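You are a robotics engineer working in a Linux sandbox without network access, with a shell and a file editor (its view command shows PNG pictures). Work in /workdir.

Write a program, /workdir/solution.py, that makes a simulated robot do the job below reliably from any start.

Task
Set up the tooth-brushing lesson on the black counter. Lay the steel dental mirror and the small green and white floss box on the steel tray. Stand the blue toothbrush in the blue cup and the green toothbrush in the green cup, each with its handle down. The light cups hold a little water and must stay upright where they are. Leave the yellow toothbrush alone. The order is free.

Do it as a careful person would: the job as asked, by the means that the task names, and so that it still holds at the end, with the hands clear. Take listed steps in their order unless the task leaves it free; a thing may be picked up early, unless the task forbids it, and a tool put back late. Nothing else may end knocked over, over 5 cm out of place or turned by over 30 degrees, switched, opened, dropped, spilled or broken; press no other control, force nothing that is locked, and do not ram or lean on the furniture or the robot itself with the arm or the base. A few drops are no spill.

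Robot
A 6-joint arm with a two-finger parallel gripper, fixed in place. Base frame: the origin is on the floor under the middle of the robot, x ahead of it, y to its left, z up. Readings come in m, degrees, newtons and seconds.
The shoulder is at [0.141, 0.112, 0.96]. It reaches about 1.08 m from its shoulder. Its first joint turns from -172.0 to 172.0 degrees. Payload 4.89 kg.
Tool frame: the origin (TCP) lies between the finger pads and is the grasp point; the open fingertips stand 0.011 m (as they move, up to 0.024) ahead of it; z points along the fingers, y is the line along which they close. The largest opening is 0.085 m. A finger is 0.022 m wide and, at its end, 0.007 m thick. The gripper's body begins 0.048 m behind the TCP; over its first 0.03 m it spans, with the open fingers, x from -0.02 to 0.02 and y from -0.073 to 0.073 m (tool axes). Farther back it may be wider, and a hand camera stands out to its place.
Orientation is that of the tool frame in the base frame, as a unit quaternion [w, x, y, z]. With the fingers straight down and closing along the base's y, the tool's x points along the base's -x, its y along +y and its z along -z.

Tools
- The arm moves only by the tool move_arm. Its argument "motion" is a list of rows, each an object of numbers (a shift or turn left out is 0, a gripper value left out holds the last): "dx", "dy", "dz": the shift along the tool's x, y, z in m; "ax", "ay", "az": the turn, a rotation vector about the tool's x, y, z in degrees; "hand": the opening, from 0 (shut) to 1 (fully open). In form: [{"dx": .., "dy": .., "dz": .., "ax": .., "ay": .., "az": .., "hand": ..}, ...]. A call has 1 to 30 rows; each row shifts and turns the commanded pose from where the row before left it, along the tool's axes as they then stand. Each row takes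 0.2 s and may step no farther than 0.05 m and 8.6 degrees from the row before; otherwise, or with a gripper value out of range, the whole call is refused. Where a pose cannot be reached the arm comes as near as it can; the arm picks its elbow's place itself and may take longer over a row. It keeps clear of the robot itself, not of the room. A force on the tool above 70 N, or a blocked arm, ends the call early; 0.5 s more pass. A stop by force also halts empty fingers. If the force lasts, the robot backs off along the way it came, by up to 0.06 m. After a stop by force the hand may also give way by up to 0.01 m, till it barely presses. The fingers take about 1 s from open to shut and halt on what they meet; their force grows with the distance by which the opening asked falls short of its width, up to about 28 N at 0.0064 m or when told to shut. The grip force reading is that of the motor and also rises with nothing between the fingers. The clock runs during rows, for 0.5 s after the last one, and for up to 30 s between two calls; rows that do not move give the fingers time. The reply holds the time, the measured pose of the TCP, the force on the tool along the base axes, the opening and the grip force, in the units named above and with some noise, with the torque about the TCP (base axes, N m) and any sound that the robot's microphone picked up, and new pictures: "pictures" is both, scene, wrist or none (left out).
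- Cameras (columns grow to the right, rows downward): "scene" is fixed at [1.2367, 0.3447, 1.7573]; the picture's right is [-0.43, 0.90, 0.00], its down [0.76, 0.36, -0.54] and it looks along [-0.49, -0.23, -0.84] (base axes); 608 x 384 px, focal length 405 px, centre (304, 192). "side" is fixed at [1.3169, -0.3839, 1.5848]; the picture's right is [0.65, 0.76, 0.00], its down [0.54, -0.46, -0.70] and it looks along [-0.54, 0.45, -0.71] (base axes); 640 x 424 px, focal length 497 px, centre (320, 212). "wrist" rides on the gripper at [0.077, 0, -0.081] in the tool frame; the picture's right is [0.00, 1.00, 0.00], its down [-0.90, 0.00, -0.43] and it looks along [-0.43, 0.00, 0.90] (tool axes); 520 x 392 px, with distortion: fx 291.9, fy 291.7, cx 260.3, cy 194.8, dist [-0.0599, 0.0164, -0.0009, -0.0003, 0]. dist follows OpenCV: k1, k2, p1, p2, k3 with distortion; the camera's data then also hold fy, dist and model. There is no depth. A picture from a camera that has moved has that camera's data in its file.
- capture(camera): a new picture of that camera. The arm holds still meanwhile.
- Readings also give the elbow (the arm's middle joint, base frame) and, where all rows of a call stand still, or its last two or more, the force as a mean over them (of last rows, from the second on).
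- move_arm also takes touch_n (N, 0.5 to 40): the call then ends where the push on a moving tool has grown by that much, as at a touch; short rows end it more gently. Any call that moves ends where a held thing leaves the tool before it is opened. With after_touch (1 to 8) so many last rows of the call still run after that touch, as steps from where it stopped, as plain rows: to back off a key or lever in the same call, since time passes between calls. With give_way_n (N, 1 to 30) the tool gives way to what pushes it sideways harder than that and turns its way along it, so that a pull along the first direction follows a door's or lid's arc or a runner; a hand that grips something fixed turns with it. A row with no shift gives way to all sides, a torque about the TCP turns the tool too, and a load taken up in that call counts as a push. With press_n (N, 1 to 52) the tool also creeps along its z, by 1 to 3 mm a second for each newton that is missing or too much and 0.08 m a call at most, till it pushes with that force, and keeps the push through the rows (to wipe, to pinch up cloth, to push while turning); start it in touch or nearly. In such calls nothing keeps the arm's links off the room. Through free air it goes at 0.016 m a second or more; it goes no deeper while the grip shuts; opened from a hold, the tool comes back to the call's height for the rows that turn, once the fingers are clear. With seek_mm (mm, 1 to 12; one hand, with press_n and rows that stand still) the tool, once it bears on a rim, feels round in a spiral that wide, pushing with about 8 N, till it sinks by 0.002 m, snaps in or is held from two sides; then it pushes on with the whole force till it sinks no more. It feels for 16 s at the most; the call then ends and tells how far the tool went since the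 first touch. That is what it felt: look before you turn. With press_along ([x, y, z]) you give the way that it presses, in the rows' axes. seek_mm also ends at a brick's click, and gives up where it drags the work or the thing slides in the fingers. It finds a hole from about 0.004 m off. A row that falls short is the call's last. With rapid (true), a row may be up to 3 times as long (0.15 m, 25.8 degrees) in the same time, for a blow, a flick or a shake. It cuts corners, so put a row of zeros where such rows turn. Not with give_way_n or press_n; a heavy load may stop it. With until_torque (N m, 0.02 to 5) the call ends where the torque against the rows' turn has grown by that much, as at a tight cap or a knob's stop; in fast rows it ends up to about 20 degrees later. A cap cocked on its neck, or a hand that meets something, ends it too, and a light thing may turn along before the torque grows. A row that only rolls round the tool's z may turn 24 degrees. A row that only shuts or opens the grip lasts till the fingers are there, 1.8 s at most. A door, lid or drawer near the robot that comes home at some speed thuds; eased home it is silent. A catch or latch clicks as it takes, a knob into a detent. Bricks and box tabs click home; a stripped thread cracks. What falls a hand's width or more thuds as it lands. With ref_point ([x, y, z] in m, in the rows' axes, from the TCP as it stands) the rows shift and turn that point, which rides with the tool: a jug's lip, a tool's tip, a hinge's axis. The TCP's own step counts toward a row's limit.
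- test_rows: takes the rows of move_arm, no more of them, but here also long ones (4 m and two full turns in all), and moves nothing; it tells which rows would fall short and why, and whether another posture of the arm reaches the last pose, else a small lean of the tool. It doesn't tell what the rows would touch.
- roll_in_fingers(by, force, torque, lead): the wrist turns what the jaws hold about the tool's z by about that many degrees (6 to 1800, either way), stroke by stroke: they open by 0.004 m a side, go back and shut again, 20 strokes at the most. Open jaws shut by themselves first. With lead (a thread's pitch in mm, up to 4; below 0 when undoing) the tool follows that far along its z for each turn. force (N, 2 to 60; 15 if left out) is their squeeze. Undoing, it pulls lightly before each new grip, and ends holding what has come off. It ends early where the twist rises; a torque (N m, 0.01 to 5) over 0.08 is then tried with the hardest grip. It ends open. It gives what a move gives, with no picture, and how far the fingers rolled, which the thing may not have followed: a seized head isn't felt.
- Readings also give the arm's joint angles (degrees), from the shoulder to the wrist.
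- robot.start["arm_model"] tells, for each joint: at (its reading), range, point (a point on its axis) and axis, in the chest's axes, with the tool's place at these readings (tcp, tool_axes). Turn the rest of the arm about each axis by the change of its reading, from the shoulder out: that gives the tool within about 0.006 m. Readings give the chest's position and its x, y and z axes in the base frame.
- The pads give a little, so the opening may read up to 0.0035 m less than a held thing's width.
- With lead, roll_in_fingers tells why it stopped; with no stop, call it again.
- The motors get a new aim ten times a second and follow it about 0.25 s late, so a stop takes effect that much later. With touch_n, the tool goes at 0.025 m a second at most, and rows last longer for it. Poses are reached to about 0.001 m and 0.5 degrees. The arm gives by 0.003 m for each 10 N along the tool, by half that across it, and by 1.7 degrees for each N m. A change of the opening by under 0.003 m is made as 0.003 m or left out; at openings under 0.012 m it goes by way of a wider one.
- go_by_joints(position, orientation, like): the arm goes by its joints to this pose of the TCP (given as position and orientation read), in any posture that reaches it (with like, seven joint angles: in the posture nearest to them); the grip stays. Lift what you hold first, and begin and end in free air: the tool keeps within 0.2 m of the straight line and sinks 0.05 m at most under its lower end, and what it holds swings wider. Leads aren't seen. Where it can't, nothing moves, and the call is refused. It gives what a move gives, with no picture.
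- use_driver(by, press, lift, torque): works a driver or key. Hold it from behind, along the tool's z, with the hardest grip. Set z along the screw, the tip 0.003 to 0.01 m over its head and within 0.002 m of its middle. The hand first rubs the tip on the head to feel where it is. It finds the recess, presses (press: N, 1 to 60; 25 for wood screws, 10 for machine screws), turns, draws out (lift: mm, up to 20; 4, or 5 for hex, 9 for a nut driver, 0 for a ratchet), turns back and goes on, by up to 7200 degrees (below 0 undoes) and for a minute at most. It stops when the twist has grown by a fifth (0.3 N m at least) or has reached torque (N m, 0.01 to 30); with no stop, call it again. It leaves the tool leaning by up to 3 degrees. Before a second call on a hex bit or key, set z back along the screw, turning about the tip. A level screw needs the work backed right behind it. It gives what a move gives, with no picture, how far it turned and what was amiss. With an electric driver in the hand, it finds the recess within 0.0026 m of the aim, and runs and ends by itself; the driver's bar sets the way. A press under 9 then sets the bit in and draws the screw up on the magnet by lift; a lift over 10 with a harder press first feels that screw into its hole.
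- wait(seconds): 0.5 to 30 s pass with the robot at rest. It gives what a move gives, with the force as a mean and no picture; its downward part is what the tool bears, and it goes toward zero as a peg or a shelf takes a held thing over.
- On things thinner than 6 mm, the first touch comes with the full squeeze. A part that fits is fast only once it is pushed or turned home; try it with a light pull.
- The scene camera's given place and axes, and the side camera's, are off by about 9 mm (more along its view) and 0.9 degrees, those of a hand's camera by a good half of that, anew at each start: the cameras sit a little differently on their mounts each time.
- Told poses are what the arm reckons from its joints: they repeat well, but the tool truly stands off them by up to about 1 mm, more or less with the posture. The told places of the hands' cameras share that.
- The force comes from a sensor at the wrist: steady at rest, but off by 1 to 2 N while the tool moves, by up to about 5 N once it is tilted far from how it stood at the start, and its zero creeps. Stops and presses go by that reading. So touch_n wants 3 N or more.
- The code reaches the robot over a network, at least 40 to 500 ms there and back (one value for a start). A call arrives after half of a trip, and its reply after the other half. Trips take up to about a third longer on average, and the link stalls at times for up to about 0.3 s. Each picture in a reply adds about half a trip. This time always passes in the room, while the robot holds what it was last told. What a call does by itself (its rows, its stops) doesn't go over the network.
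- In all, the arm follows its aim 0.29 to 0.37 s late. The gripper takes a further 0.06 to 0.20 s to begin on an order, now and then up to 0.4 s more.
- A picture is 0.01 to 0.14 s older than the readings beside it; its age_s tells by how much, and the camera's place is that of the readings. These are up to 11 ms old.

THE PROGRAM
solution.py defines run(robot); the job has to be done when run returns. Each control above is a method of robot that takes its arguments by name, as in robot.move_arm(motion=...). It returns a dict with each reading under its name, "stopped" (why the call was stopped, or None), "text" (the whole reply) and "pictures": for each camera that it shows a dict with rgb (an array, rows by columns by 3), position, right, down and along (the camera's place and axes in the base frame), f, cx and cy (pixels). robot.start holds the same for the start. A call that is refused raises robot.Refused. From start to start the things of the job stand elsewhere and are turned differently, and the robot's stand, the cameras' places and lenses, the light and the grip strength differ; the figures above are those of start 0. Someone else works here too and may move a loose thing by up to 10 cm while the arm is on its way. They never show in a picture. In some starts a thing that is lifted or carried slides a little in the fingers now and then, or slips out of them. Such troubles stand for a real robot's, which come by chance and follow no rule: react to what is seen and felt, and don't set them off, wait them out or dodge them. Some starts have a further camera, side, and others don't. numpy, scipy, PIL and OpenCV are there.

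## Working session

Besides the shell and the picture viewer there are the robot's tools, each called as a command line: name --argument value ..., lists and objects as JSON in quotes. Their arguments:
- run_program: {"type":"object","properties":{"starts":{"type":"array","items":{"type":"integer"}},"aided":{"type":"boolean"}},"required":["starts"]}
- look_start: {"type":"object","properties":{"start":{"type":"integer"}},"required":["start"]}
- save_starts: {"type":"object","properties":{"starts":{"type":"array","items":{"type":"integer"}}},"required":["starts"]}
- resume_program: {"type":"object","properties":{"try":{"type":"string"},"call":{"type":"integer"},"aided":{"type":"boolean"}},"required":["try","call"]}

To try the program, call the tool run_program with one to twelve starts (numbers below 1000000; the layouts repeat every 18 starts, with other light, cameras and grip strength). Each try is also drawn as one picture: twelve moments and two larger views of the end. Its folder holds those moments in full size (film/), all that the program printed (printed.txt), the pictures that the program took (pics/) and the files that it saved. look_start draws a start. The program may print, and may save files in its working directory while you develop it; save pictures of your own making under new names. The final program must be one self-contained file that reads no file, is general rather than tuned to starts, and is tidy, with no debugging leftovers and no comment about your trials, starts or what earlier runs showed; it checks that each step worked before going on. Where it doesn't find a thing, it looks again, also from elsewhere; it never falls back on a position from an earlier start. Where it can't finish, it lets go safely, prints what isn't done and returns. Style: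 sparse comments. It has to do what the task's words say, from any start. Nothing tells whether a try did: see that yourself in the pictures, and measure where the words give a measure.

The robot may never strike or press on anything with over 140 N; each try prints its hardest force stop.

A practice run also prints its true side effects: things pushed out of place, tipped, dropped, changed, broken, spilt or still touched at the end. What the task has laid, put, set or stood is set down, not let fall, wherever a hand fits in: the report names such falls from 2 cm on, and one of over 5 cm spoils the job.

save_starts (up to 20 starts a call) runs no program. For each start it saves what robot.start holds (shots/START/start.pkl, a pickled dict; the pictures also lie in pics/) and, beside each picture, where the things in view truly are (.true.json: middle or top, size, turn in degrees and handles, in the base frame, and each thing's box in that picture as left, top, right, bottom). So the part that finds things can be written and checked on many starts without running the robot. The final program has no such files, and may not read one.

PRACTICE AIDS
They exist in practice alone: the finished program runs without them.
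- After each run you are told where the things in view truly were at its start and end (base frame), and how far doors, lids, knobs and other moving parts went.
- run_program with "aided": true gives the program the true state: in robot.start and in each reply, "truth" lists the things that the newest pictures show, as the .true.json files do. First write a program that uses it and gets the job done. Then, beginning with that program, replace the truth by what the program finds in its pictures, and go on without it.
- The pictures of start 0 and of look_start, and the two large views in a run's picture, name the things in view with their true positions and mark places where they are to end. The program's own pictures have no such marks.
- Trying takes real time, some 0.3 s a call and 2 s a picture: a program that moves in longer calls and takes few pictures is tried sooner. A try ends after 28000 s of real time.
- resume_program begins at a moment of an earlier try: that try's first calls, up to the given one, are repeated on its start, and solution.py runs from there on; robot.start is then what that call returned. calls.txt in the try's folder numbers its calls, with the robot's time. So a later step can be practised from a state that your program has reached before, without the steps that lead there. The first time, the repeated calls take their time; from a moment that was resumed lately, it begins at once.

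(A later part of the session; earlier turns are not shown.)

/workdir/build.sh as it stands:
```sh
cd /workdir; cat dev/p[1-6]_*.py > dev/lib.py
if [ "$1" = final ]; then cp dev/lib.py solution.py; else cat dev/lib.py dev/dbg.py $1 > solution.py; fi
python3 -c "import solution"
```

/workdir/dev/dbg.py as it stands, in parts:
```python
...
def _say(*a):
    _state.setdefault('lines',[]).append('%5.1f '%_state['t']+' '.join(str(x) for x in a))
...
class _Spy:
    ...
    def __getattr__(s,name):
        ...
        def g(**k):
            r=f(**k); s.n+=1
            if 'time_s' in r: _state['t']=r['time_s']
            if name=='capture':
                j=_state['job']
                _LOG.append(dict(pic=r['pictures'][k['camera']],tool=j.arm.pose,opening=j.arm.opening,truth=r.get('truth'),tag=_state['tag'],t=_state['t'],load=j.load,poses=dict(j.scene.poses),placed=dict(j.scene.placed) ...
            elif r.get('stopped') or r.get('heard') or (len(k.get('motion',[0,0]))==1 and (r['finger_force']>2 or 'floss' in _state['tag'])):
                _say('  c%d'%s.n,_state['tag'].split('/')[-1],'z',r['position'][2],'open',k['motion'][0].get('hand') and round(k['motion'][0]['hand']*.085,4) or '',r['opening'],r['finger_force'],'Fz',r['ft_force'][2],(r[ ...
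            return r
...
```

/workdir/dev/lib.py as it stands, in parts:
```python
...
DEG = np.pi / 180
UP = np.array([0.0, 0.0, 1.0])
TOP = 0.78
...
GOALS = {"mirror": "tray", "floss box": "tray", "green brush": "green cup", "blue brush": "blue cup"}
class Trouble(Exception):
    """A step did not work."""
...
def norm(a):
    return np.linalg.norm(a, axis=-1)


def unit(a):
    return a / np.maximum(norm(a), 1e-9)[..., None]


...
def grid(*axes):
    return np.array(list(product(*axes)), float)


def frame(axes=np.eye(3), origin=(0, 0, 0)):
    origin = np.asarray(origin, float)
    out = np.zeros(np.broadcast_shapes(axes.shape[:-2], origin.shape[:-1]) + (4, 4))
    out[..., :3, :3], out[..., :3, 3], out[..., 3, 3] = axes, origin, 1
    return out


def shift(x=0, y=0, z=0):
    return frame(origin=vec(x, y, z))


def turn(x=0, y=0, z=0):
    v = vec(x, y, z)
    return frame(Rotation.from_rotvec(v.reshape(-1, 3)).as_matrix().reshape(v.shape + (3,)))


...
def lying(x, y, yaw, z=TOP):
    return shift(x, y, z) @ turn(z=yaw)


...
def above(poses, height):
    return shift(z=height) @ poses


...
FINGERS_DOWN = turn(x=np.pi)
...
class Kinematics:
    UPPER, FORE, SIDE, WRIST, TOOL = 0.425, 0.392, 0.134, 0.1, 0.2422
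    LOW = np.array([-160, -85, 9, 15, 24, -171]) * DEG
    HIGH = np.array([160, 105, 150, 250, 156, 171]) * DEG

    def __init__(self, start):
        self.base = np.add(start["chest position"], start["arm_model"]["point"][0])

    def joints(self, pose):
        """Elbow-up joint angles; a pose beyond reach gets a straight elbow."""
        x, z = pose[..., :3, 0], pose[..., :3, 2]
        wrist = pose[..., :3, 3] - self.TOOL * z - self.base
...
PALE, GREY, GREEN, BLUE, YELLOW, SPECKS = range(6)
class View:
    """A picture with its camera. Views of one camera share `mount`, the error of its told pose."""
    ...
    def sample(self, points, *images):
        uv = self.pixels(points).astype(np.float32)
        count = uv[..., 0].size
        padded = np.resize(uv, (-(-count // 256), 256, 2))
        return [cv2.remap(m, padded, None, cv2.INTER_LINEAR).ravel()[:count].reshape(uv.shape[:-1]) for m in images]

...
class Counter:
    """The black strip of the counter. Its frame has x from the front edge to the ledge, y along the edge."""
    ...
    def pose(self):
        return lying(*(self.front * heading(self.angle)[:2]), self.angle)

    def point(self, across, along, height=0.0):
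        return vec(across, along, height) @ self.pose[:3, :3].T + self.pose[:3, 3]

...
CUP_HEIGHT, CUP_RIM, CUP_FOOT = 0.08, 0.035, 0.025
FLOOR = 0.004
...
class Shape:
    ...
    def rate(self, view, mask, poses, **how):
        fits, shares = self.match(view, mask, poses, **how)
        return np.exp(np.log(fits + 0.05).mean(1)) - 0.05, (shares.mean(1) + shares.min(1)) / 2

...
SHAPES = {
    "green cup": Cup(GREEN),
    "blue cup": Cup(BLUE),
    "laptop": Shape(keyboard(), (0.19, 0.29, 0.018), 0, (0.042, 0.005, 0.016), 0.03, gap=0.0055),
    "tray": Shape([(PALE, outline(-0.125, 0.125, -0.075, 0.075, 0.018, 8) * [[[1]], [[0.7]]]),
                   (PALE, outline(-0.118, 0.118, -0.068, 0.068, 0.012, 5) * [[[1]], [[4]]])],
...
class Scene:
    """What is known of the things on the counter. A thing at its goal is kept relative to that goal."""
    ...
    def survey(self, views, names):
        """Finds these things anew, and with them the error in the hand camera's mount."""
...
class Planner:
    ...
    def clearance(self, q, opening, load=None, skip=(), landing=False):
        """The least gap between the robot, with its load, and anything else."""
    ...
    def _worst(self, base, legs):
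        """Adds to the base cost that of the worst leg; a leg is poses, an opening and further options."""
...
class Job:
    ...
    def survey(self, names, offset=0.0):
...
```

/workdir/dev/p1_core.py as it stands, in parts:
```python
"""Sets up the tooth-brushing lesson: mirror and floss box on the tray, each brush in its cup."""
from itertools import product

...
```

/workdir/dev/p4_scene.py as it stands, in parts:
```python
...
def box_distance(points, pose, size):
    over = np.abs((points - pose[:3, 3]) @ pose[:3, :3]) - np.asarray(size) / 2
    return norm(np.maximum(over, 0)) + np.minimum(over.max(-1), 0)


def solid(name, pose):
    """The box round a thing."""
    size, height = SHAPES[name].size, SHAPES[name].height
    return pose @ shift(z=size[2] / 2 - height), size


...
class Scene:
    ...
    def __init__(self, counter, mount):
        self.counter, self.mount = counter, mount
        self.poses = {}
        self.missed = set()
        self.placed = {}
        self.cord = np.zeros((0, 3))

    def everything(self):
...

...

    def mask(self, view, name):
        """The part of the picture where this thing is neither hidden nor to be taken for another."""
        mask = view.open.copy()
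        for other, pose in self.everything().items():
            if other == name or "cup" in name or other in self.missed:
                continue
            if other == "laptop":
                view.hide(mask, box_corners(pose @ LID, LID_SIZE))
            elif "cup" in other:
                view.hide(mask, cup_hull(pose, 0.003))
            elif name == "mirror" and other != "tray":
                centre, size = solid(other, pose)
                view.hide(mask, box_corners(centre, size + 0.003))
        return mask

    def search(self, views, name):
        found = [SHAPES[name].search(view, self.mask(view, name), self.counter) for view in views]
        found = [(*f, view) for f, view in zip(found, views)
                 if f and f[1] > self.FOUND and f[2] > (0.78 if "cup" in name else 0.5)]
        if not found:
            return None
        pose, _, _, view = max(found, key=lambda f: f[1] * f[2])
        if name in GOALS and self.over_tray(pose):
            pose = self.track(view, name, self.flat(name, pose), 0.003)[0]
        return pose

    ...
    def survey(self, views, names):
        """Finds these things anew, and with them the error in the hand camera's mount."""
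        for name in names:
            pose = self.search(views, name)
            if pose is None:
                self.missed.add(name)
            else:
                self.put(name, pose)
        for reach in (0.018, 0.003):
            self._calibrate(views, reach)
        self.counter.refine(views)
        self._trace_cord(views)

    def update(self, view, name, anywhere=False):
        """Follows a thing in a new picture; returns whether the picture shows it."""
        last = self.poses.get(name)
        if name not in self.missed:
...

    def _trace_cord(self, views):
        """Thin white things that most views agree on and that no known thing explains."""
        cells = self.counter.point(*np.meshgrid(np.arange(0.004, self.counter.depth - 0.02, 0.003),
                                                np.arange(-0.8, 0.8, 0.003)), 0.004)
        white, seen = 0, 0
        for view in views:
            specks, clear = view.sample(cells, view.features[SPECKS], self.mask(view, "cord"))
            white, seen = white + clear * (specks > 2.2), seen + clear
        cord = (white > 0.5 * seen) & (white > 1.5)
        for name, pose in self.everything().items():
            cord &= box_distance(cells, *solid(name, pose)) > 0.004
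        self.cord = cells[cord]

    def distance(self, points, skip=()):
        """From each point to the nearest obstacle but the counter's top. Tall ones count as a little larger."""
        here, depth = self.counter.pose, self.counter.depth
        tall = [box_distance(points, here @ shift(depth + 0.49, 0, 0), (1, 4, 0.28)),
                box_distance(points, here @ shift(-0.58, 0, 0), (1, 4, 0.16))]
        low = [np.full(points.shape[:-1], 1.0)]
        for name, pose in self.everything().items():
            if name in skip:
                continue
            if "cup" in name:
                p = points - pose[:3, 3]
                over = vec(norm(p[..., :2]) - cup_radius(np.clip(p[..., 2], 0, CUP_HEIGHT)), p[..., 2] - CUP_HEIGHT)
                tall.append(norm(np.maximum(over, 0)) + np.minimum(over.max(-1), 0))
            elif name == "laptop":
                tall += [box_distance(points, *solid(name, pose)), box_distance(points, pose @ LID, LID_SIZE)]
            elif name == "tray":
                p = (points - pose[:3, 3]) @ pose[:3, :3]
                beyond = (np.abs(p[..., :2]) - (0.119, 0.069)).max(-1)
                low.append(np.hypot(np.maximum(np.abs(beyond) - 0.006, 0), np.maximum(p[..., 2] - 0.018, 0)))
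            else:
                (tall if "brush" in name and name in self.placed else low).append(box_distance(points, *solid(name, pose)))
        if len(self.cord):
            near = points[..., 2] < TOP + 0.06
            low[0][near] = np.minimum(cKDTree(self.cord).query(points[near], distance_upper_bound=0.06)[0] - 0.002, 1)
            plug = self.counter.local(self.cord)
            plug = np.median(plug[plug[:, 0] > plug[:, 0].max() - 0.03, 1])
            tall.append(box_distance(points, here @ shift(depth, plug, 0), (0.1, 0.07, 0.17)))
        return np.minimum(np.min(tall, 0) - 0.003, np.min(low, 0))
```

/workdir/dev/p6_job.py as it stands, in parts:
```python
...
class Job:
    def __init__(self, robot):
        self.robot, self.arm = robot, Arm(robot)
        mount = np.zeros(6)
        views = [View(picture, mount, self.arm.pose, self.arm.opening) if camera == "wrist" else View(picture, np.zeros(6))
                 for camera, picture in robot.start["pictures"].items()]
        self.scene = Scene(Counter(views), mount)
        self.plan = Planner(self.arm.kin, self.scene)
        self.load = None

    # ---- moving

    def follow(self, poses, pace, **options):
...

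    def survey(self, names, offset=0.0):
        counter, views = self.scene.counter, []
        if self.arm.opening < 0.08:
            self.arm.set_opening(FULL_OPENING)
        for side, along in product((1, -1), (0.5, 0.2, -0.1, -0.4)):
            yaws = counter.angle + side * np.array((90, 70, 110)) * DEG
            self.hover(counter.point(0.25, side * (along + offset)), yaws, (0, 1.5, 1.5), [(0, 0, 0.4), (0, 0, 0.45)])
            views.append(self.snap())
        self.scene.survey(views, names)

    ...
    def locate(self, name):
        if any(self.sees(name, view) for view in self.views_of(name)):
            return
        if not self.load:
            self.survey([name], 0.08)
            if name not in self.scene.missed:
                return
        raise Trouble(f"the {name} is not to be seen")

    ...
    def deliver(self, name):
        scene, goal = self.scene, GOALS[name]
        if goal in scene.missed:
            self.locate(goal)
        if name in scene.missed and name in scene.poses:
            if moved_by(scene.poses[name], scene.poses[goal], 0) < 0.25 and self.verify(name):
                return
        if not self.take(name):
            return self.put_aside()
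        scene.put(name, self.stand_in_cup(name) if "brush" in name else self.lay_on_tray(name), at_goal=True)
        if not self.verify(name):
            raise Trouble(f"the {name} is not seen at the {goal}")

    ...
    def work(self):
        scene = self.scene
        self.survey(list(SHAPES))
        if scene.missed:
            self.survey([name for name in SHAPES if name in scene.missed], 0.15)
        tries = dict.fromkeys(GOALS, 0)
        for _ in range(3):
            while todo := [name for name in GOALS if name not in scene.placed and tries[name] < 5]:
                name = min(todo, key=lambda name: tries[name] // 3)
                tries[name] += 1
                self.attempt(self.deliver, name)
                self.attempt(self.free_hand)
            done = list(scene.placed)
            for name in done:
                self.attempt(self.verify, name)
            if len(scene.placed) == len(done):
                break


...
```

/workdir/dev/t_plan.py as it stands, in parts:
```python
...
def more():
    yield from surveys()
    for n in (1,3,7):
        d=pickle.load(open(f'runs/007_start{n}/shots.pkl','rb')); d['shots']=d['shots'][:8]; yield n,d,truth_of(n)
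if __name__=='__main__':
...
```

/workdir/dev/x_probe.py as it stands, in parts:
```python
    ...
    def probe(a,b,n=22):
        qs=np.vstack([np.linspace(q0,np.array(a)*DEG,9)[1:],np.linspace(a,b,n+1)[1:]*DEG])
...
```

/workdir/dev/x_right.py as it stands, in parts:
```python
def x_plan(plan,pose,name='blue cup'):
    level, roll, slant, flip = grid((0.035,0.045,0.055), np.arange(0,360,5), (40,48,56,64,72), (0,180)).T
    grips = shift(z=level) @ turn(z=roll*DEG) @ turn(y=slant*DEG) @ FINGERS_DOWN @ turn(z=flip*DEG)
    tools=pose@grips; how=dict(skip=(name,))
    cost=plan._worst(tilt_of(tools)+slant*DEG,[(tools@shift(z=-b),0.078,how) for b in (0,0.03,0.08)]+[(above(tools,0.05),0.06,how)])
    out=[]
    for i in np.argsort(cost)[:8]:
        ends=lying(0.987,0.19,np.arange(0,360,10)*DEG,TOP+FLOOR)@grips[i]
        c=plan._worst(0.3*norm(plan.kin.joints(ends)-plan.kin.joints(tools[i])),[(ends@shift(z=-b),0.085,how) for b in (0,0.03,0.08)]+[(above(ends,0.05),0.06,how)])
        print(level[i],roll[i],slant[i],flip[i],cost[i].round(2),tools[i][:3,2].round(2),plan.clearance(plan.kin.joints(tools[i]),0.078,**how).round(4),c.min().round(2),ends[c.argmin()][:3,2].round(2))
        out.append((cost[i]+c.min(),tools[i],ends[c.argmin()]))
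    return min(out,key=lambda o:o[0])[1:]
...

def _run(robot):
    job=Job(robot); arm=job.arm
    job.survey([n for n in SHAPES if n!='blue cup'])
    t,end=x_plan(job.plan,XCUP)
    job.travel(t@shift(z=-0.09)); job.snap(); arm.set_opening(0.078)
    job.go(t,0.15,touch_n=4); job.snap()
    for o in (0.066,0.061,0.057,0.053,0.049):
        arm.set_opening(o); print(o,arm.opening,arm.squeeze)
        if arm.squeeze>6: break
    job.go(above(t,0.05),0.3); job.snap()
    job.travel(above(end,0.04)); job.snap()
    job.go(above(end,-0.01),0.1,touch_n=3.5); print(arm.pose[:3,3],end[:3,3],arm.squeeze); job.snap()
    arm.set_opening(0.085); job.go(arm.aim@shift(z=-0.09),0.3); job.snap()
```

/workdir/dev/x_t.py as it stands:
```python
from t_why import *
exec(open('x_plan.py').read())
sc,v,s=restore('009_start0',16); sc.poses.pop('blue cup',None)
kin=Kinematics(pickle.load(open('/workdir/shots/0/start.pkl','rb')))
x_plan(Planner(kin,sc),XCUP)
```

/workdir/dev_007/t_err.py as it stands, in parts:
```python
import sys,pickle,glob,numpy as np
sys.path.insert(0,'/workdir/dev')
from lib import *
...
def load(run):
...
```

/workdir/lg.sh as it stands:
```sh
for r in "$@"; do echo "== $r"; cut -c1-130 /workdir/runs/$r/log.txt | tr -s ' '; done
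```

```bash
cd /workdir && python3 - <<'E'
import pickle,re,collections
o=pickle.load(open('runs/012_start0/probe.pkl','rb'))
print(collections.Counter(re.sub(r'[-\d.]+','#',t.split('(')[-1].split(';')[0])[:80] for a,b,t,q in o))
def f(q,t,k): return '  . ' if q is None else '%3d%s'%(q[k],'b' if 'body' in t.split(';')[0] else '?')
for lim in (167,13):
    print('q5 ->',lim, 'q6:',list(range(-165,166,30)))
    for q4 in (30,60,90,110,130,150,180,210):
        print(q4,' '.join(f(q,t,4) for a,b,t,q in o[:192] if a[3]==q4 and b[4]==lim))
for lim in (-40,260):
    print('q4 ->',lim)
    for q5 in (50,90,130): print(q5,' '.join(f(q,t,3) for a,b,t,q in o[192:234] if a[4]==q5 and b[3]==lim))
for a,b,t,q in o[234:]: print(a,q,t[:110])
E
```

```text
Counter({'every row is in reach': 187, "row #: the arm would meet the robot's body": 57})
q5 -> 167 q6: [-165, -135, -105, -75, -45, -15, 15, 45, 75, 105, 135, 165]
30   .  153b 150b 156b   .    .    .  153b 150b 156b   .    . 
60   .  153b 153b 164b   .    .    .  153b 153b 164b   .    . 
90   .  150b 153b 164b   .    .    .  150b 153b 164b   .    . 
110   .  150b 150b 160b   .    .    .  150b 150b 160b   .    . 
130   .  150b 150b 160b   .    .    .  150b 150b 160b   .    . 
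150   .  150b 150b 160b   .    .    .  150b 150b 160b   .    . 
180   .  150b 150b 160b   .    .    .  150b 150b 160b   .    . 
210 164b 153b 153b 164b   .    .  164b 153b 153b 164b   .    . 
q5 -> 13 q6: [-165, -135, -105, -75, -45, -15, 15, 45, 75, 105, 135, 165]
30   .    .    .    .    .    .    .    .    .    .    .    . 
60   .    .    .    .    .    .    .    .    .    .    .    . 
90   .    .    .    .    .    .    .    .    .    .    .    . 
110   .    .    .    .    .    .    .    .    .    .    .    . 
130   .    .    .    .    .    .    .    .    .    .    .    . 
150   .    .    .    .    .    .    .    .    .    .    .    . 
180   .    .    .    .    .    .    .    .    .    .    .    . 
210   .    .    .    .    .    .    .    .    .    .    .    . 
q4 -> -40
50   .    .    .    .    .    .    . 
90   .    .    .    .    .    .    . 
130 -13b   8b  -6b -13b   8b   1b -13b
q4 -> 260
50   .    .    .    .    .    .    . 
90   .    .    .    .    .    .    . 
130   .    .    .    .    .    .    . 
(-45, 50, 20, 100, 90, 0) None every row is in reach
(-45, 50, 50, 100, 90, 0) None every row is in reach
(-20, 50, 20, 100, 90, 0) None every row is in reach
(-20, 50, 50, 100, 90, 0) None every row is in reach
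(0, 50, 20, 100, 90, 0) None every row is in reach
(0, 50, 50, 100, 90, 0) None every row is in reach
(16, 50, 20, 100, 90, 0) None every row is in reach
(16, 50, 50, 100, 90, 0) None every row is in reach
(40, 50, 20, 100, 90, 0) None every row is in reach
(40, 50, 50, 100, 90, 0) None every row is in reach
```

```bash
cd /workdir && python3 - <<'E'
import sys,pickle,glob; sys.path.insert(0,'/workdir/dev')
from lib import *
Q=[]
for r in sorted(glob.glob('/workdir/runs/00[89]_*')):
    d=pickle.load(open(r+'/shots.pkl','rb')); k=Kinematics(d['start']); Q+= [k.joints(s['tool'])/DEG for s in d['shots']]
Q=np.array(Q); print(Q.min(0).round(),Q.max(0).round())
def sub(f,a,b):
    s=open(f).read(); assert s.count(a)==1,(f,a); open(f,'w').write(s.replace(a,b))
sub('dev/p1_core.py','[-160, -85, 9, 15, 24, -171]','[-160, -85, 9, 25, 24, -171]')
sub('dev/p1_core.py','[160, 105, 150, 250, 156, 171]) * DEG','[160, 105, 150, 220, 140, 171]) * DEG  # bent farther, the hand meets the forearm')
E
sh build.sh dev/x_right.py; cd dev; python3 x_t.py; python3 t_plan.py | cut -c1-220
```

```text
[ -91.    2.   12.   23.   25. -170.] [ 42.  84. 125. 221. 154. 169.]
0.045 190.0 72.0 0.0 2.05 [ 0.11  0.38 -0.92] 0.0158 inf [ 0.94  0.17 -0.31]
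0.045 190.0 72.0 180.0 2.05 [ 0.11  0.38 -0.92] 0.0158 inf [ 0.94  0.17 -0.31]
0.045 190.0 64.0 180.0 2.1 [ 0.08  0.5  -0.86] 0.0155 1.7 [ 0.58  0.69 -0.44]
0.045 190.0 64.0 0.0 2.1 [ 0.08  0.5  -0.86] 0.0155 inf [ 0.89  0.16 -0.44]
0.035 190.0 72.0 0.0 2.11 [ 0.11  0.38 -0.92] 0.0146 inf [ 0.94  0.17 -0.31]
0.035 190.0 72.0 180.0 2.11 [ 0.11  0.38 -0.92] 0.0146 inf [ 0.94  0.17 -0.31]
0.055 190.0 72.0 180.0 2.12 [ 0.11  0.38 -0.92] 0.0147 inf [ 0.94  0.17 -0.31]
0.055 190.0 72.0 0.0 2.12 [ 0.11  0.38 -0.92] 0.0147 inf [ 0.94  0.17 -0.31]Traceback (most recent call last):
  File "/workdir/dev/t_plan.py", line 9, in <module>
    for n,d,tr in more():
                  ~~~~^^
  File "/workdir/dev/t_plan.py", line 7, in more
    d=pickle.load(open(f'runs/007_start{n}/shots.pkl','rb')); d['shots']=d['shots'][:8]; yield n,d,truth_of(n)
                  ~~~~^^^^^^^^^^^^^^^^^^^^^^^^^^^^^^^^^^^^^
FileNotFoundError: [Errno 2] No such file or directory: 'runs/007_start1/shots.pkl'
```

```bash
cd /workdir && cat dev/t_plan.py; python3 dev/t_plan.py | cut -c1-200; sh build.sh dev/x_right.py
```

```text
import sys,time,os; sys.path[:0]=['dev','.']
from lib import *; from data import *
C=pickle.load(open('dev/cache3.pkl','rb')) if os.path.exists('dev/cache3.pkl') else {}
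def more():
    yield from surveys()
    for n in (1,3,7):
        d=pickle.load(open(f'runs/007_start{n}/shots.pkl','rb')); d['shots']=d['shots'][:8]; yield n,d,truth_of(n)
if __name__=='__main__':
  for n,d,tr in more():
    if n not in C:
        m=np.zeros(6); V=[View(s['pic'],m,s['tool'],s['opening']) for s in d['shots']]
        S=Scene(Counter(V),m); S.survey(V,list(SHAPES)); C[n]=S
    S=C[n]; K=Kinematics(d['start']); P=Planner(K,S); S.kin=K
    print(n,'missed',S.missed or '','err',[int(round(norm(S.poses[k][:2,3]-tr[k][:2])*1e3)) for k in tr if k in S.poses and 'yel' not in k],end=' ')
    for k in GOALS:
        if GOALS[k] not in S.poses: continue
        t=time.time(); g,o,direct=P.pick(k)
        if not direct: print('|',k,'REGRASP',end=' '); continue
        r=(P.into_cup if 'brush' in k else P.onto_tray)(k,inv(g))
        print('| %s %.1f o%.0f p%d r%d'%(k[:2],r[-1],o*1e3,*np.round(np.arcsin(g[:2,2])/DEG)),('%s tilt%.0f lean%.0f'%('Hh'[int(g[0,0]>0)],tilt_of(r[1])/DEG,np.arccos((r[1]@inv(g))[2,0])/DEG) if 'brush' in k else ''),'%.0fs'%(time.time()-t),end=' ')
    print()
  pickle.dump(C,open('dev/cache3.pkl','wb'))
0 missed {'blue cup'} err [2, 1, 1, 2, 0, 1] | mi 0.7 o28 p0 r0  0s | fl 0.5 o65 p0 r0  0s | gr 2.6 o32 p-16 r0 H tilt60 lean14 0s 
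2 missed  err [1, 1, 0, 1, 1, 0, 1] | mi 0.7 o28 p0 r0  0s | fl 0.4 o65 p0 r0  0s | gr 4.0 o32 p0 r0 H tilt76 lean14 0s | bl 3.6 o32 p-8 r0 H tilt70 lean14 0s 
4 missed  err [3, 1, 1, 0, 1, 1, 1] | mi 0.7 o28 p8 r0  0s | fl 0.4 o65 p0 r0  0s | green brush REGRASP | bl 3.0 o32 p-8 r0 H tilt68 lean14 1s 
5 missed  err [1, 1, 1, 0, 1, 0, 2] | mi 0.7 o28 p0 r0  0s | fl 0.4 o65 p0 r0  0s | gr 3.0 o32 p-16 r0 H tilt60 lean14 1s | bl 2.6 o32 p-16 r0 H tilt60 lean14 1s 
6 missed  err [1, 1, 1, 2, 2, 1, 1] | mi 0.7 o28 p0 r0  0s | fl 0.4 o65 p0 r0  0s | gr 2.6 o32 p-16 r0 H tilt60 lean14 1s | bl 4.6 o32 p8 r0 H tilt76 lean22 0s 
8 missed  err [0, 1, 2, 2, 2, 1, 1] | mi 0.8 o28 p16 r0  0s | fl 0.5 o65 p-8 r0  0s | gr 2.6 o32 p-16 r0 H tilt60 lean14 1s | bl 2.6 o32 p-16 r0 H tilt60 lean14 1s 
9 missed  err [1, 1, 1, 1, 1, 1, 1] | mi 0.7 o28 p0 r0  0s | fl 0.4 o65 p0 r0  0s | gr 2.6 o32 p-16 r0 H tilt60 lean14 0s | bl 2.6 o32 p-16 r0 H tilt60 lean14 1s 
11 missed  err [1, 3, 2, 2, 1, 2, 1] | mi 0.7 o28 p0 r0  0s | fl 0.4 o65 p0 r0  0s | gr 3.2 o32 p-16 r0 H tilt62 lean14 0s | bl 2.8 o32 p-16 r0 H tilt60 lean14 1s 
12 missed  err [1, 1, 1, 1, 1, 0, 1] | mi 0.7 o28 p0 r0  0s | fl 0.4 o65 p0 r0  0s | gr 3.0 o32 p-8 r0 H tilt68 lean14 0s | bl 2.6 o32 p-16 r0 H tilt60 lean14 1s 
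15 missed  err [2, 0, 1, 1, 2, 1, 1] | mi 0.7 o28 p0 r0  0s | fl 0.4 o65 p0 r0  0s | gr 2.7 o32 p-16 r0 H tilt60 lean14 1s | bl 2.6 o32 p-16 r0 h tilt60 lean14 0s 
16 missed  err [1, 2, 1, 2, 2, 1, 1] | mi 0.7 o28 p0 r0  0s | fl 0.4 o65 p0 r0  0s | gr 2.6 o32 p-16 r0 H tilt60 lean14 1s | bl 2.7 o32 p-16 r0 H tilt60 lean14 1s 
1 missed  err [1, 2, 2, 1, 1, 2, 1] | mi 0.7 o28 p0 r0  0s | fl 0.4 o65 p0 r0  0s | gr 2.6 o32 p-16 r0 H tilt60 lean14 1s | bl 2.6 o32 p-16 r0 H tilt60 lean14 1s 
3 missed  err [1, 2, 1, 1, 1, 1, 2] | mi 0.7 o28 p0 r0  0s | fl 0.4 o65 p0 r0  0s | gr 2.6 o32 p-16 r0 h tilt60 lean14 1s | bl 2.6 o32 p-16 r0 H tilt60 lean14 1s 
7 missed  err [1, 0, 0, 1, 1, 0, 0] | mi 0.7 o28 p0 r0  0s | fl 0.4 o65 p0 r0  0s | gr 4.0 o32 p0 r0 H tilt76 lean14 0s | bl 3.0 o32 p-8 r0 h tilt68 lean14 1s 
```

run_program --starts '[0]' --aided true

```text
start 0: the program ran to its end; ended at 68 s after 35 calls; force stops 0; side effects: cup was pushed out of place; picture: runs/013_start0/film.png
truly, at the start (base frame, m): dental mirror middle [0.695, 0.067, 0.784], turned -100.0 degrees; steel instrument tray middle [0.93, 0.158, 0.789], turned 0.0 degrees; floss box middle [0.67, -0.068, 0.789], turned -92.0 degrees; toothbrush middle [0.911, 0.482, 0.787], turned -43.0 degrees; rinse cup middle [0.988, 0.193, 0.82], turned -175.0 degrees; toothbrush middle [0.744, -0.326, 0.787], turned 32.0 degrees; rinse cup middle [0.932, -0.02, 0.82], turned 37.0 degrees
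truly, at the end (base frame, m): dental mirror middle [0.695, 0.067, 0.784], turned -100.0 degrees; steel instrument tray middle [0.93, 0.158, 0.789], turned 0.0 degrees; floss box middle [0.67, -0.068, 0.789], turned -92.0 degrees; toothbrush middle [0.911, 0.482, 0.787], turned -43.0 degrees; rinse cup middle [0.987, 0.192, 0.824], turned -16.0 degrees; toothbrush middle [0.744, -0.326, 0.787], turned 32.0 degrees; rinse cup middle [0.932, -0.02, 0.82], turned 37.0 degrees; socket switch middle [1.096, 0.31, 0.85], turned to -0.0 degrees (shut 0.0, open 14.0); scanner plug middle [1.084, 0.35, 0.847], turned -90.0 degrees; socket switch middle [1.096, 0.39, 0.85], turned to -0.0 degrees (shut 0.0, open 14.0)
truly, parts that move: socket switch turns from 0 (shut) to 14 (open) degrees: -0 at the start, -0 to -0 on the way, -0 at the end; laptop lid turns from 0 (shut) to 125 (open) degrees: 108.1 at the start, 108.1 to 108.1 on the way, 108.1 at the end; socket switch turns from 0 (shut) to 14 (open) degrees: -0 at the start, -0 to -0 on the way, -0 at the end; socket switch turns from 0 (shut) to 14 (open) degrees: -0 at the start, -0 to -0 on the way, -0 at the end
0.045 190.0 72.0 0.0 2.05 [ 0.11  0.38 -0.92] 0.0158 inf [ 0.94  0.17 -0.31]
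0.045 190.0 72.0 180.0 2.05 [ 0.11  0.38 -0.92] 0.0158 inf [ 0.94  0.17 -0.31]
0.035 190.0 72.0 0.0 2.09 [ 0.11  0.38 -0.92] 0.015 inf [ 0.94  0.17 -0.31]
0.035 190.0 72.0 180.0 2.09 [ 0.11  0.38 -0.92] 0.015 inf [ 0.94  0.17 -0.31]
0.045 190.0 64.0 180.0 2.1 [ 0.08  0.5  -0.86] 0.0155 1.7 [ 0.58  0.69 -0.44]
0.045 190.0 64.0 0.0 2.1 [ 0.08  0.5  -0.86] 0.0155 inf [ 0.89  0.16 -0.44]
0.035 190.0 64.0 180.0 2.1 [ 0.08  0.5  -0.86] 0.0152 2.76 [ 0.58  0.69 -0.44]
0.035 190.0 64.0 0.0 2.1 [ 0.08  0.5  -0.86] 0.0152 inf [ 0.89  0.16 -0.44]
0.066 0.0665 0.0
0.061 0.0615 1.2
0.057 0.0592 5.2
0.053 0.0565 9.9
[0.9866 0.1896 0.8281] [0.987 0.19  0.829] 9.3
```

```bash
cd /workdir && sed -i 's/lying(0.987,0.19,/lying(0.982,0.202,/' dev/x_right.py && sed -i 's/if arm.squeeze>6: break/if arm.squeeze>5: break/' dev/x_right.py && sh build.sh dev/x_right.py
```

```text
(no output)
```

run_program --starts '[0]' --aided true

```text
start 0: the program ran to its end; ended at 54 s after 28 calls; force stops 0; side effects: none; picture: runs/014_start0/film.png
truly, at the start (base frame, m): dental mirror middle [0.695, 0.067, 0.784], turned -100.0 degrees; steel instrument tray middle [0.93, 0.158, 0.789], turned 0.0 degrees; floss box middle [0.67, -0.068, 0.789], turned -92.0 degrees; toothbrush middle [0.911, 0.482, 0.787], turned -43.0 degrees; rinse cup middle [0.988, 0.193, 0.82], turned -175.0 degrees; toothbrush middle [0.744, -0.326, 0.787], turned 32.0 degrees; rinse cup middle [0.932, -0.02, 0.82], turned 37.0 degrees
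truly, at the end (base frame, m): dental mirror middle [0.695, 0.067, 0.784], turned -100.0 degrees; steel instrument tray middle [0.93, 0.158, 0.789], turned 0.0 degrees; floss box middle [0.67, -0.068, 0.789], turned -92.0 degrees; toothbrush middle [0.911, 0.482, 0.787], turned -43.0 degrees; rinse cup middle [0.998, 0.165, 0.813], turned 161.0 degrees; toothbrush middle [0.744, -0.326, 0.787], turned 32.0 degrees; rinse cup middle [0.932, -0.02, 0.82], turned 37.0 degrees; socket switch middle [1.096, 0.31, 0.85], turned to -0.0 degrees (shut 0.0, open 14.0); scanner plug middle [1.084, 0.35, 0.847], turned -90.0 degrees; socket switch middle [1.096, 0.39, 0.85], turned to -0.0 degrees (shut 0.0, open 14.0)
truly, parts that move: socket switch turns from 0 (shut) to 14 (open) degrees: -0 at the start, -0 to -0 on the way, -0 at the end; laptop lid turns from 0 (shut) to 125 (open) degrees: 108.1 at the start, 108.1 to 108.1 on the way, 108.1 at the end; socket switch turns from 0 (shut) to 14 (open) degrees: -0 at the start, -0 to -0 on the way, -0 at the end; socket switch turns from 0 (shut) to 14 (open) degrees: -0 at the start, -0 to -0 on the way, -0 at the end
0.045 190.0 72.0 0.0 2.05 [ 0.11  0.38 -0.92] 0.0158 inf [ 0.94  0.17 -0.31]
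0.045 190.0 72.0 180.0 2.05 [ 0.11  0.38 -0.92] 0.0158 inf [ 0.94  0.17 -0.31]
0.035 190.0 72.0 0.0 2.07 [ 0.11  0.38 -0.92] 0.0153 inf [ 0.94  0.17 -0.31]
0.035 190.0 72.0 180.0 2.07 [ 0.11  0.38 -0.92] 0.0153 inf [ 0.94  0.17 -0.31]
0.035 190.0 64.0 180.0 2.09 [ 0.08  0.5  -0.86] 0.0155 2.8 [ 0.45  0.78 -0.44]
0.035 190.0 64.0 0.0 2.09 [ 0.08  0.5  -0.86] 0.0155 inf [ 0.89  0.16 -0.44]
0.045 190.0 64.0 180.0 2.1 [ 0.08  0.5  -0.86] 0.0155 1.84 [ 0.45  0.78 -0.44]
0.045 190.0 64.0 0.0 2.1 [ 0.08  0.5  -0.86] 0.0155 inf [ 0.89  0.16 -0.44]
0.066 0.0665 0.0
0.061 0.0615 1.2
0.057 0.0595 5.2
Traceback (most recent call last):
  File "solution.py", line 1327, in run
    try: _run(_Spy(robot))
         ~~~~^^^^^^^^^^^^^
  File "solution.py", line 1359, in _run
    job.travel(above(end,0.04)); job.snap()
    ~~~~~~~~~~^^^^^^^^^^^^^^^^^
  File "solution.py", line 998, in travel
    raise Trouble("the arm was held up on its way")
<run_path>.Trouble: the arm was held up on its way
```

```bash
cd /workdir && sh lg.sh 014_start0; sed -i 's/if arm.squeeze>5: break/if arm.squeeze>7: break/; s/^        print(level\[i\].*$//' dev/x_right.py && sh build.sh dev/x_right.py
```

```text
== 014_start0
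 48.5 c24 z 0.8207 open 0.057 0.0595 5.2 Fz 4.1 
 52.7 c27 z 0.87 open 0.0568 0.1 Fz 1.5 row 7: the held thing left the tool; 
```

run_program --starts '[0]' --aided true

```text
start 0: the program ran to its end; ended at 67 s after 34 calls; force stops 0; side effects: cup was pushed out of place; picture: runs/015_start0/film.png
truly, at the start (base frame, m): dental mirror middle [0.695, 0.067, 0.784], turned -100.0 degrees; steel instrument tray middle [0.93, 0.158, 0.789], turned 0.0 degrees; floss box middle [0.67, -0.068, 0.789], turned -92.0 degrees; toothbrush middle [0.911, 0.482, 0.787], turned -43.0 degrees; rinse cup middle [0.988, 0.193, 0.82], turned -175.0 degrees; toothbrush middle [0.744, -0.326, 0.787], turned 32.0 degrees; rinse cup middle [0.932, -0.02, 0.82], turned 37.0 degrees
truly, at the end (base frame, m): dental mirror middle [0.695, 0.067, 0.784], turned -100.0 degrees; steel instrument tray middle [0.93, 0.158, 0.789], turned 0.0 degrees; floss box middle [0.67, -0.068, 0.789], turned -92.0 degrees; toothbrush middle [0.911, 0.482, 0.787], turned -43.0 degrees; rinse cup middle [0.983, 0.197, 0.83], turned -10.0 degrees; toothbrush middle [0.744, -0.326, 0.787], turned 32.0 degrees; rinse cup middle [0.932, -0.02, 0.82], turned 37.0 degrees; socket switch middle [1.096, 0.31, 0.85], turned to -0.0 degrees (shut 0.0, open 14.0); scanner plug middle [1.084, 0.35, 0.847], turned -90.0 degrees; socket switch middle [1.096, 0.39, 0.85], turned to -0.0 degrees (shut 0.0, open 14.0)
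truly, parts that move: socket switch turns from 0 (shut) to 14 (open) degrees: -0 at the start, -0 to -0 on the way, -0 at the end; laptop lid turns from 0 (shut) to 125 (open) degrees: 108.1 at the start, 108.1 to 108.1 on the way, 108.1 at the end; socket switch turns from 0 (shut) to 14 (open) degrees: -0 at the start, -0 to -0 on the way, -0 at the end; socket switch turns from 0 (shut) to 14 (open) degrees: -0 at the start, -0 to -0 on the way, -0 at the end
0.066 0.0665 0.0
0.061 0.0615 0.8
0.057 0.0592 4.7
0.053 0.056 8.8
[0.9819 0.2032 0.8413] [0.982 0.202 0.829] 8.7
```

```bash
cd /workdir && cat > dev/x_plan.py <<'E'

def x_plan(plan,pose,name='blue cup',show=0):
    level, roll, slant, flip = grid((0.045,0.055), np.arange(0,360,5), (32,40,48,56,64), (0,180)).T
    grips = shift(z=level) @ turn(z=roll*DEG) @ turn(y=slant*DEG) @ FINGERS_DOWN @ turn(z=flip*DEG)
    tools=pose@grips; how=dict(skip=(name,))
    cost=plan._worst(0*slant,[(tools@shift(z=-b),0.078,how) for b in (0,0.03,0.08)]+[(above(tools,0.05),0.06,how)])
    ax=np.cross(pose[:3,2],UP); up=turn(*(unit(ax)*np.arccos(pose[2,2])))@frame(pose[:3,:3])
    out=[]
    tw=np.arange(-24,25,4)
    for i in np.argsort(cost)[:np.isfinite(cost).sum()]:
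        ends=lying(0.984,0.196,tw*DEG,TOP+FLOOR)@up@grips[i]
        c=plan._worst(abs(tw)/30,[(ends@shift(z=-b),0.085,how) for b in (0,0.03,0.08)]+[(above(ends,0.05),0.06,how)])
        out.append((cost[i]+c.min(),tools[i],ends[c.argmin()],i,tw[c.argmin()]))
    out.sort(key=lambda o:o[0])
    for c,t,e,i,w in out[:show]: print(level[i],roll[i],slant[i],flip[i],round(c,2),w,t[:3,2].round(2),e[:3,2].round(2),plan.clearance(plan.kin.joints(t),0.078,**how).round(4),(plan.kin.joints(e)/DEG).round())
    return out[0][1:3]
axis=unit(np.array((0.15,-0.987,-0.052))); side=unit(np.cross(UP,axis)); top=np.cross(axis,side)
XCUP=frame(np.column_stack([-top,np.cross(axis,-top),axis]),(0.988,0.193,0.82))@shift(z=-0.04)
E
cd dev; sed -i 's/XCUP)$/XCUP,show=6)/' x_t.py; python3 x_t.py
```

```text
0.055 200.0 40.0 0.0 1.36 4 [ 0.1   0.82 -0.56] [ 0.35 -0.54 -0.77] 0.0091 [ 13.  75.  26. 117. 127.  65.]
0.055 195.0 48.0 180.0 1.39 4 [ 0.08  0.73 -0.68] [ 0.34 -0.66 -0.67] 0.012 [  14.   80.   19.  113.  136. -109.]
0.055 195.0 48.0 0.0 1.39 4 [ 0.08  0.73 -0.68] [ 0.34 -0.66 -0.67] 0.012 [ 14.  80.  19. 113. 136.  71.]
0.045 200.0 40.0 0.0 1.42 0 [ 0.1   0.82 -0.56] [ 0.31 -0.56 -0.77] 0.0096 [ 13.  78.  19. 111. 128.  70.]
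0.045 195.0 40.0 0.0 1.44 8 [ 0.04  0.81 -0.58] [ 0.34 -0.55 -0.77] 0.0128 [ 13.  76.  25. 116. 127.  66.]
0.045 195.0 48.0 0.0 1.51 4 [ 0.08  0.73 -0.68] [ 0.34 -0.66 -0.67] 0.0126 [ 14.  80.  19. 114. 136.  71.]
```

```bash
cd /workdir && python3 - <<'E'
s=open('dev/x_right.py').read()
open('dev/x_right.py','w').write(open('dev/x_plan.py').read()+'\n'+s[s.index('def _run'):].replace('(0.066,0.061,0.057,0.053,0.049)','(0.061,0.057,0.053,0.049)'))
E
sh build.sh dev/x_right.py
```

```text
(no output)
```

run_program --starts '[0]' --aided true

```text
start 0: the program ran to its end; ended at 67 s after 32 calls; force stops 0; side effects: cup was pushed out of place; picture: runs/016_start0/film.png
truly, at the start (base frame, m): dental mirror middle [0.695, 0.067, 0.784], turned -100.0 degrees; steel instrument tray middle [0.93, 0.158, 0.789], turned 0.0 degrees; floss box middle [0.67, -0.068, 0.789], turned -92.0 degrees; toothbrush middle [0.911, 0.482, 0.787], turned -43.0 degrees; rinse cup middle [0.988, 0.193, 0.82], turned -175.0 degrees; toothbrush middle [0.744, -0.326, 0.787], turned 32.0 degrees; rinse cup middle [0.932, -0.02, 0.82], turned 37.0 degrees
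truly, at the end (base frame, m): dental mirror middle [0.695, 0.067, 0.784], turned -100.0 degrees; steel instrument tray middle [0.93, 0.158, 0.789], turned 0.0 degrees; floss box middle [0.67, -0.068, 0.789], turned -92.0 degrees; toothbrush middle [0.911, 0.482, 0.787], turned -43.0 degrees; rinse cup middle [0.984, 0.197, 0.824], turned -133.0 degrees; toothbrush middle [0.744, -0.326, 0.787], turned 32.0 degrees; rinse cup middle [0.932, -0.02, 0.82], turned 37.0 degrees; socket switch middle [1.096, 0.31, 0.85], turned to -0.0 degrees (shut 0.0, open 14.0); scanner plug middle [1.084, 0.35, 0.847], turned -90.0 degrees; toothbrush middle [0.8, 0.593, 0.787], turned -90.0 degrees
truly, parts that move: socket switch turns from 0 (shut) to 14 (open) degrees: -0 at the start, -0 to -0 on the way, -0 at the end; laptop lid turns from 0 (shut) to 125 (open) degrees: 108.1 at the start, 108.1 to 108.1 on the way, 108.1 at the end; socket switch turns from 0 (shut) to 14 (open) degrees: -0 at the start, -0 to -0 on the way, -0 at the end; socket switch turns from 0 (shut) to 14 (open) degrees: -0 at the start, -0 to -0 on the way, -0 at the end
0.061 0.0633 4.0
0.057 0.06 7.4
[0.9839 0.1958 0.8387] [0.984 0.196 0.839] 8.1
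```

```bash
cd /workdir/dev && sh ../build.sh && cat > t_up.py <<'E'
import glob
from t_why import *
def sv(run,k=0):
    d=pickle.load(open('/workdir/runs/'+run+'/shots.pkl','rb'))
    sh=[s for s in d['shots'] if s['tag'].endswith('survey')][8*k:8*k+8]
    m=np.zeros(6); V=[View(s['pic'],m,s['tool'],s['opening']) for s in sh]
    S=Scene(Counter(V),m); S.survey(V,list(SHAPES)); return S,V
if __name__=='__main__':
  from multiprocessing import Pool
  def f(a):
    S,V=sv(*a); o=str(a)
    for n in ('green cup','blue cup'):
        if n in S.poses:
            r=np.array([np.ravel(SHAPES[n].rate(v,v.open,S.poses[n][None])) for v in V]); o+=' %s %s'%(n[0],r[r[:,1]>0.8,0].round(2))
    return o
  jobs=[(r.split('/')[-1],0) for r in sorted(glob.glob('/workdir/runs/00[89]_*'))]+[('009_start0',k) for k in (1,2,3)]
  print('\n'.join(Pool(4).map(f,jobs)))
E
nproc; time python3 t_up.py
```

```text
2
('008_start1', 0) g [0.9  0.93 0.86 0.99] b [0.91 0.96]
('008_start2', 0) g [0.83 0.87 0.83 0.99] b [0.96 0.87 0.92]
('008_start3', 0) g [0.9  0.96 0.9  0.95] b [0.91 0.93 0.91 0.93]
('008_start4', 0) g [0.9  0.94 0.98 0.92 0.98] b [0.94 0.92 0.94]
('008_start5', 0) g [0.86 0.92 0.94] b [0.97 0.96]
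('008_start6', 0) g [0.92 0.94 0.85 0.95] b [0.97 0.9  0.9  1.  ]
('008_start7', 0) g [0.92 0.97 0.84 0.93] b [0.94 0.89 0.97]
('008_start8', 0) g [0.79 0.9  0.94 0.92] b [0.92 0.97 0.92 0.98]
('009_start0', 0) g [0.92 0.97 0.87 0.91]
('009_start10', 0) g [0.89 0.9  0.91] b [0.95 0.97 0.93 0.99]
('009_start11', 0) g [0.85 0.96 0.91] b [0.92 0.96 0.91 0.98]
('009_start12', 0) g [0.79 0.91 0.96 0.88 0.96] b [0.93 0.99 0.93 0.95]
('009_start13', 0) g [0.86 0.93 0.84 0.9 ] b [0.92 0.98 0.87 0.89 0.98]
('009_start14', 0) g [0.85 0.91 0.94 0.93] b [0.95 1.   0.88 0.94 1.  ]
('009_start15', 0) g [0.88 0.92 0.97 0.87 0.95] b [0.96 0.88 0.92 0.99]
('009_start16', 0) g [0.89 0.94 0.85 0.93] b [0.94 0.98 0.91 0.98]
('009_start17', 0) g [0.89 0.95 0.92] b [0.93 0.9  0.99]
('009_start9', 0) g [0.89 0.94 0.85 0.93] b [0.97 0.94 0.98]
('009_start0', 1) g [0.9  0.96 0.87 0.95]
('009_start0', 2) g [0.85 0.93 0.84 0.92]
('009_start0', 3) g [0.86 0.93 0.82 0.93] b [0.62 0.59 0.18 0.5 ]
real	1m28.496s
user	2m27.882s
sys	0m18.285s
```

```bash
cd /workdir && cat > dev/ed.py <<'E'
def sub(f,a,b):
    f='/workdir/dev/'+f; s=open(f).read(); assert s.count(a)==1,(f,s.count(a),a); open(f,'w').write(s.replace(a,b))
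def cut(f,a,b,new):
    f='/workdir/dev/'+f; s=open(f).read(); i=s.index(a); j=s.index(b,i) if b else len(s); open(f,'w').write(s[:i]+new+s[j:])
E
cd dev && python3 - <<'E'
from ed import *
sub('p4_scene.py','''        self.placed = {}
''','''        self.placed = {}
        self.fallen = {}
''')
sub('p4_scene.py','''        found = [(*f, view) for f, view in zip(found, views)
                 if f and f[1] > self.FOUND and f[2] > (0.78 if "cup" in name else 0.5)]
''','''        score, share = (0.72, 0.78) if "cup" in name else (self.FOUND, 0.5)
        found = [(*f, view) for f, view in zip(found, views) if f and f[1] > score and f[2] > share]
''')
sub('p4_scene.py','''        self._trace_cord(views)
''','''        self._trace_cord(views)
        for name in names:
            if "cup" in name:
                self._find_fallen(views, name)
''')
cut('p4_scene.py','    def _trace_cord','    def distance','''    def _agreed(self, views, feature, level, height):
        """A grid of points at this height over the counter, and those at which most views show the feature."""
        cells = self.counter.point(*np.meshgrid(np.arange(0.004, self.counter.depth - 0.02, 0.003),
                                                np.arange(-0.8, 0.8, 0.003)), height)
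        shown, seen = 0, 0
        for view in views:
            value, clear = view.sample(cells, view.features[feature], self.mask(view))
            shown, seen = shown + clear * (value > level), seen + clear
        return cells, (shown > 0.5 * seen) & (shown > 1.5)

    def _trace_cord(self, views):
        """Thin white things that no known thing explains."""
        cells, cord = self._agreed(views, SPECKS, 2.2, 0.004)
        for name, pose in self.everything().items():
            cord &= box_distance(cells, *solid(name, pose)) > 0.004
        self.cord = cells[cord]

    def _find_fallen(self, views, cup):
        """A broad patch in the colour of a cup that is not seen upright is that cup on its side."""
        self.fallen.pop(cup, None)
        if cup in self.missed:
            cells, patch = self._agreed(views, SHAPES[cup].seed, 0.8, CUP_RIM)
            core = cv2.erode(patch.astype(np.uint8), np.ones((11, 11), np.uint8)) > 0
            if core.any():
                self.fallen[cup] = np.median(cells[core], 0)

''')
sub('p4_scene.py','def mask(self, view, name):','def mask(self, view, name=""):')
sub('p4_scene.py','''        low = [np.full(''','''        tall += [norm(points - middle) - 0.053 for middle in self.fallen.values()]
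        low = [np.full(''')
sub('p6_job.py','''        if goal in scene.missed:
            self.locate(goal)
''','''        if goal in scene.fallen:
            raise Trouble(f"the {goal} lies on its side and is left as it is")
        if goal in scene.missed:
            self.locate(goal)
''')
sub('p6_job.py','''                tries[name] += 1
''','''                tries[name] += 5 if GOALS[name] in scene.fallen else 1
''')
E
sh ../build.sh; python3 - <<'E'
from t_up import *
for k in range(3):
    S,V=sv('009_start0',k); print(S.missed,S.fallen)
S,V=sv('009_start12'); S.missed|={'green cup','blue cup'}; P=dict(S.poses); S._find_fallen(V,'green cup'); S._find_fallen(V,'blue cup'); print(S.fallen)
E
```

```text
{'blue cup'} {'blue cup': array([0.987 , 0.1855, 0.815 ])}
{'blue cup'} {'blue cup': array([0.98761532, 0.18660593, 0.815     ])}
{'green brush', 'blue cup'} {'blue cup': array([1.00264141, 0.18052743, 0.815     ])}
{}
```

```bash
cd /workdir/dev && python3 - <<'E'
from ed import *
sub('p1_core.py','from itertools import product','from itertools import cycle, product')
sub('p6_job.py','''        self.load = None

''','''        self.load = None
        self.survey_offsets = cycle((0, 0.15, 0.07, -0.07))

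''')
sub('p6_job.py','''    def survey(self, names, offset=0.0):
        counter, views = self.scene.counter, []
''','''    def survey(self, names):
        """Looks along the whole counter, there and back, each time from other places."""
        counter, views, offset = self.scene.counter, [], next(self.survey_offsets)
''')
sub('p6_job.py','self.survey([name], 0.08)','self.survey([name])')
sub('p6_job.py','if name in scene.missed], 0.15)','if name in scene.missed])')
sub('dbg.py',"            elif r.get('stopped') or","            elif 'out of reach' in r.get('text','') or 'stops so far' in r.get('text','') and 'limit' in r['text']: _say('  c%d'%s.n,'SHORT',_state['tag'][-30:],[l for l in r['text'].split('\\n') if 'reach' in l or 'limit' in l])\n            elif r.get('stopped') or")
E
sh ../build.sh
```

```text
(no output)
```

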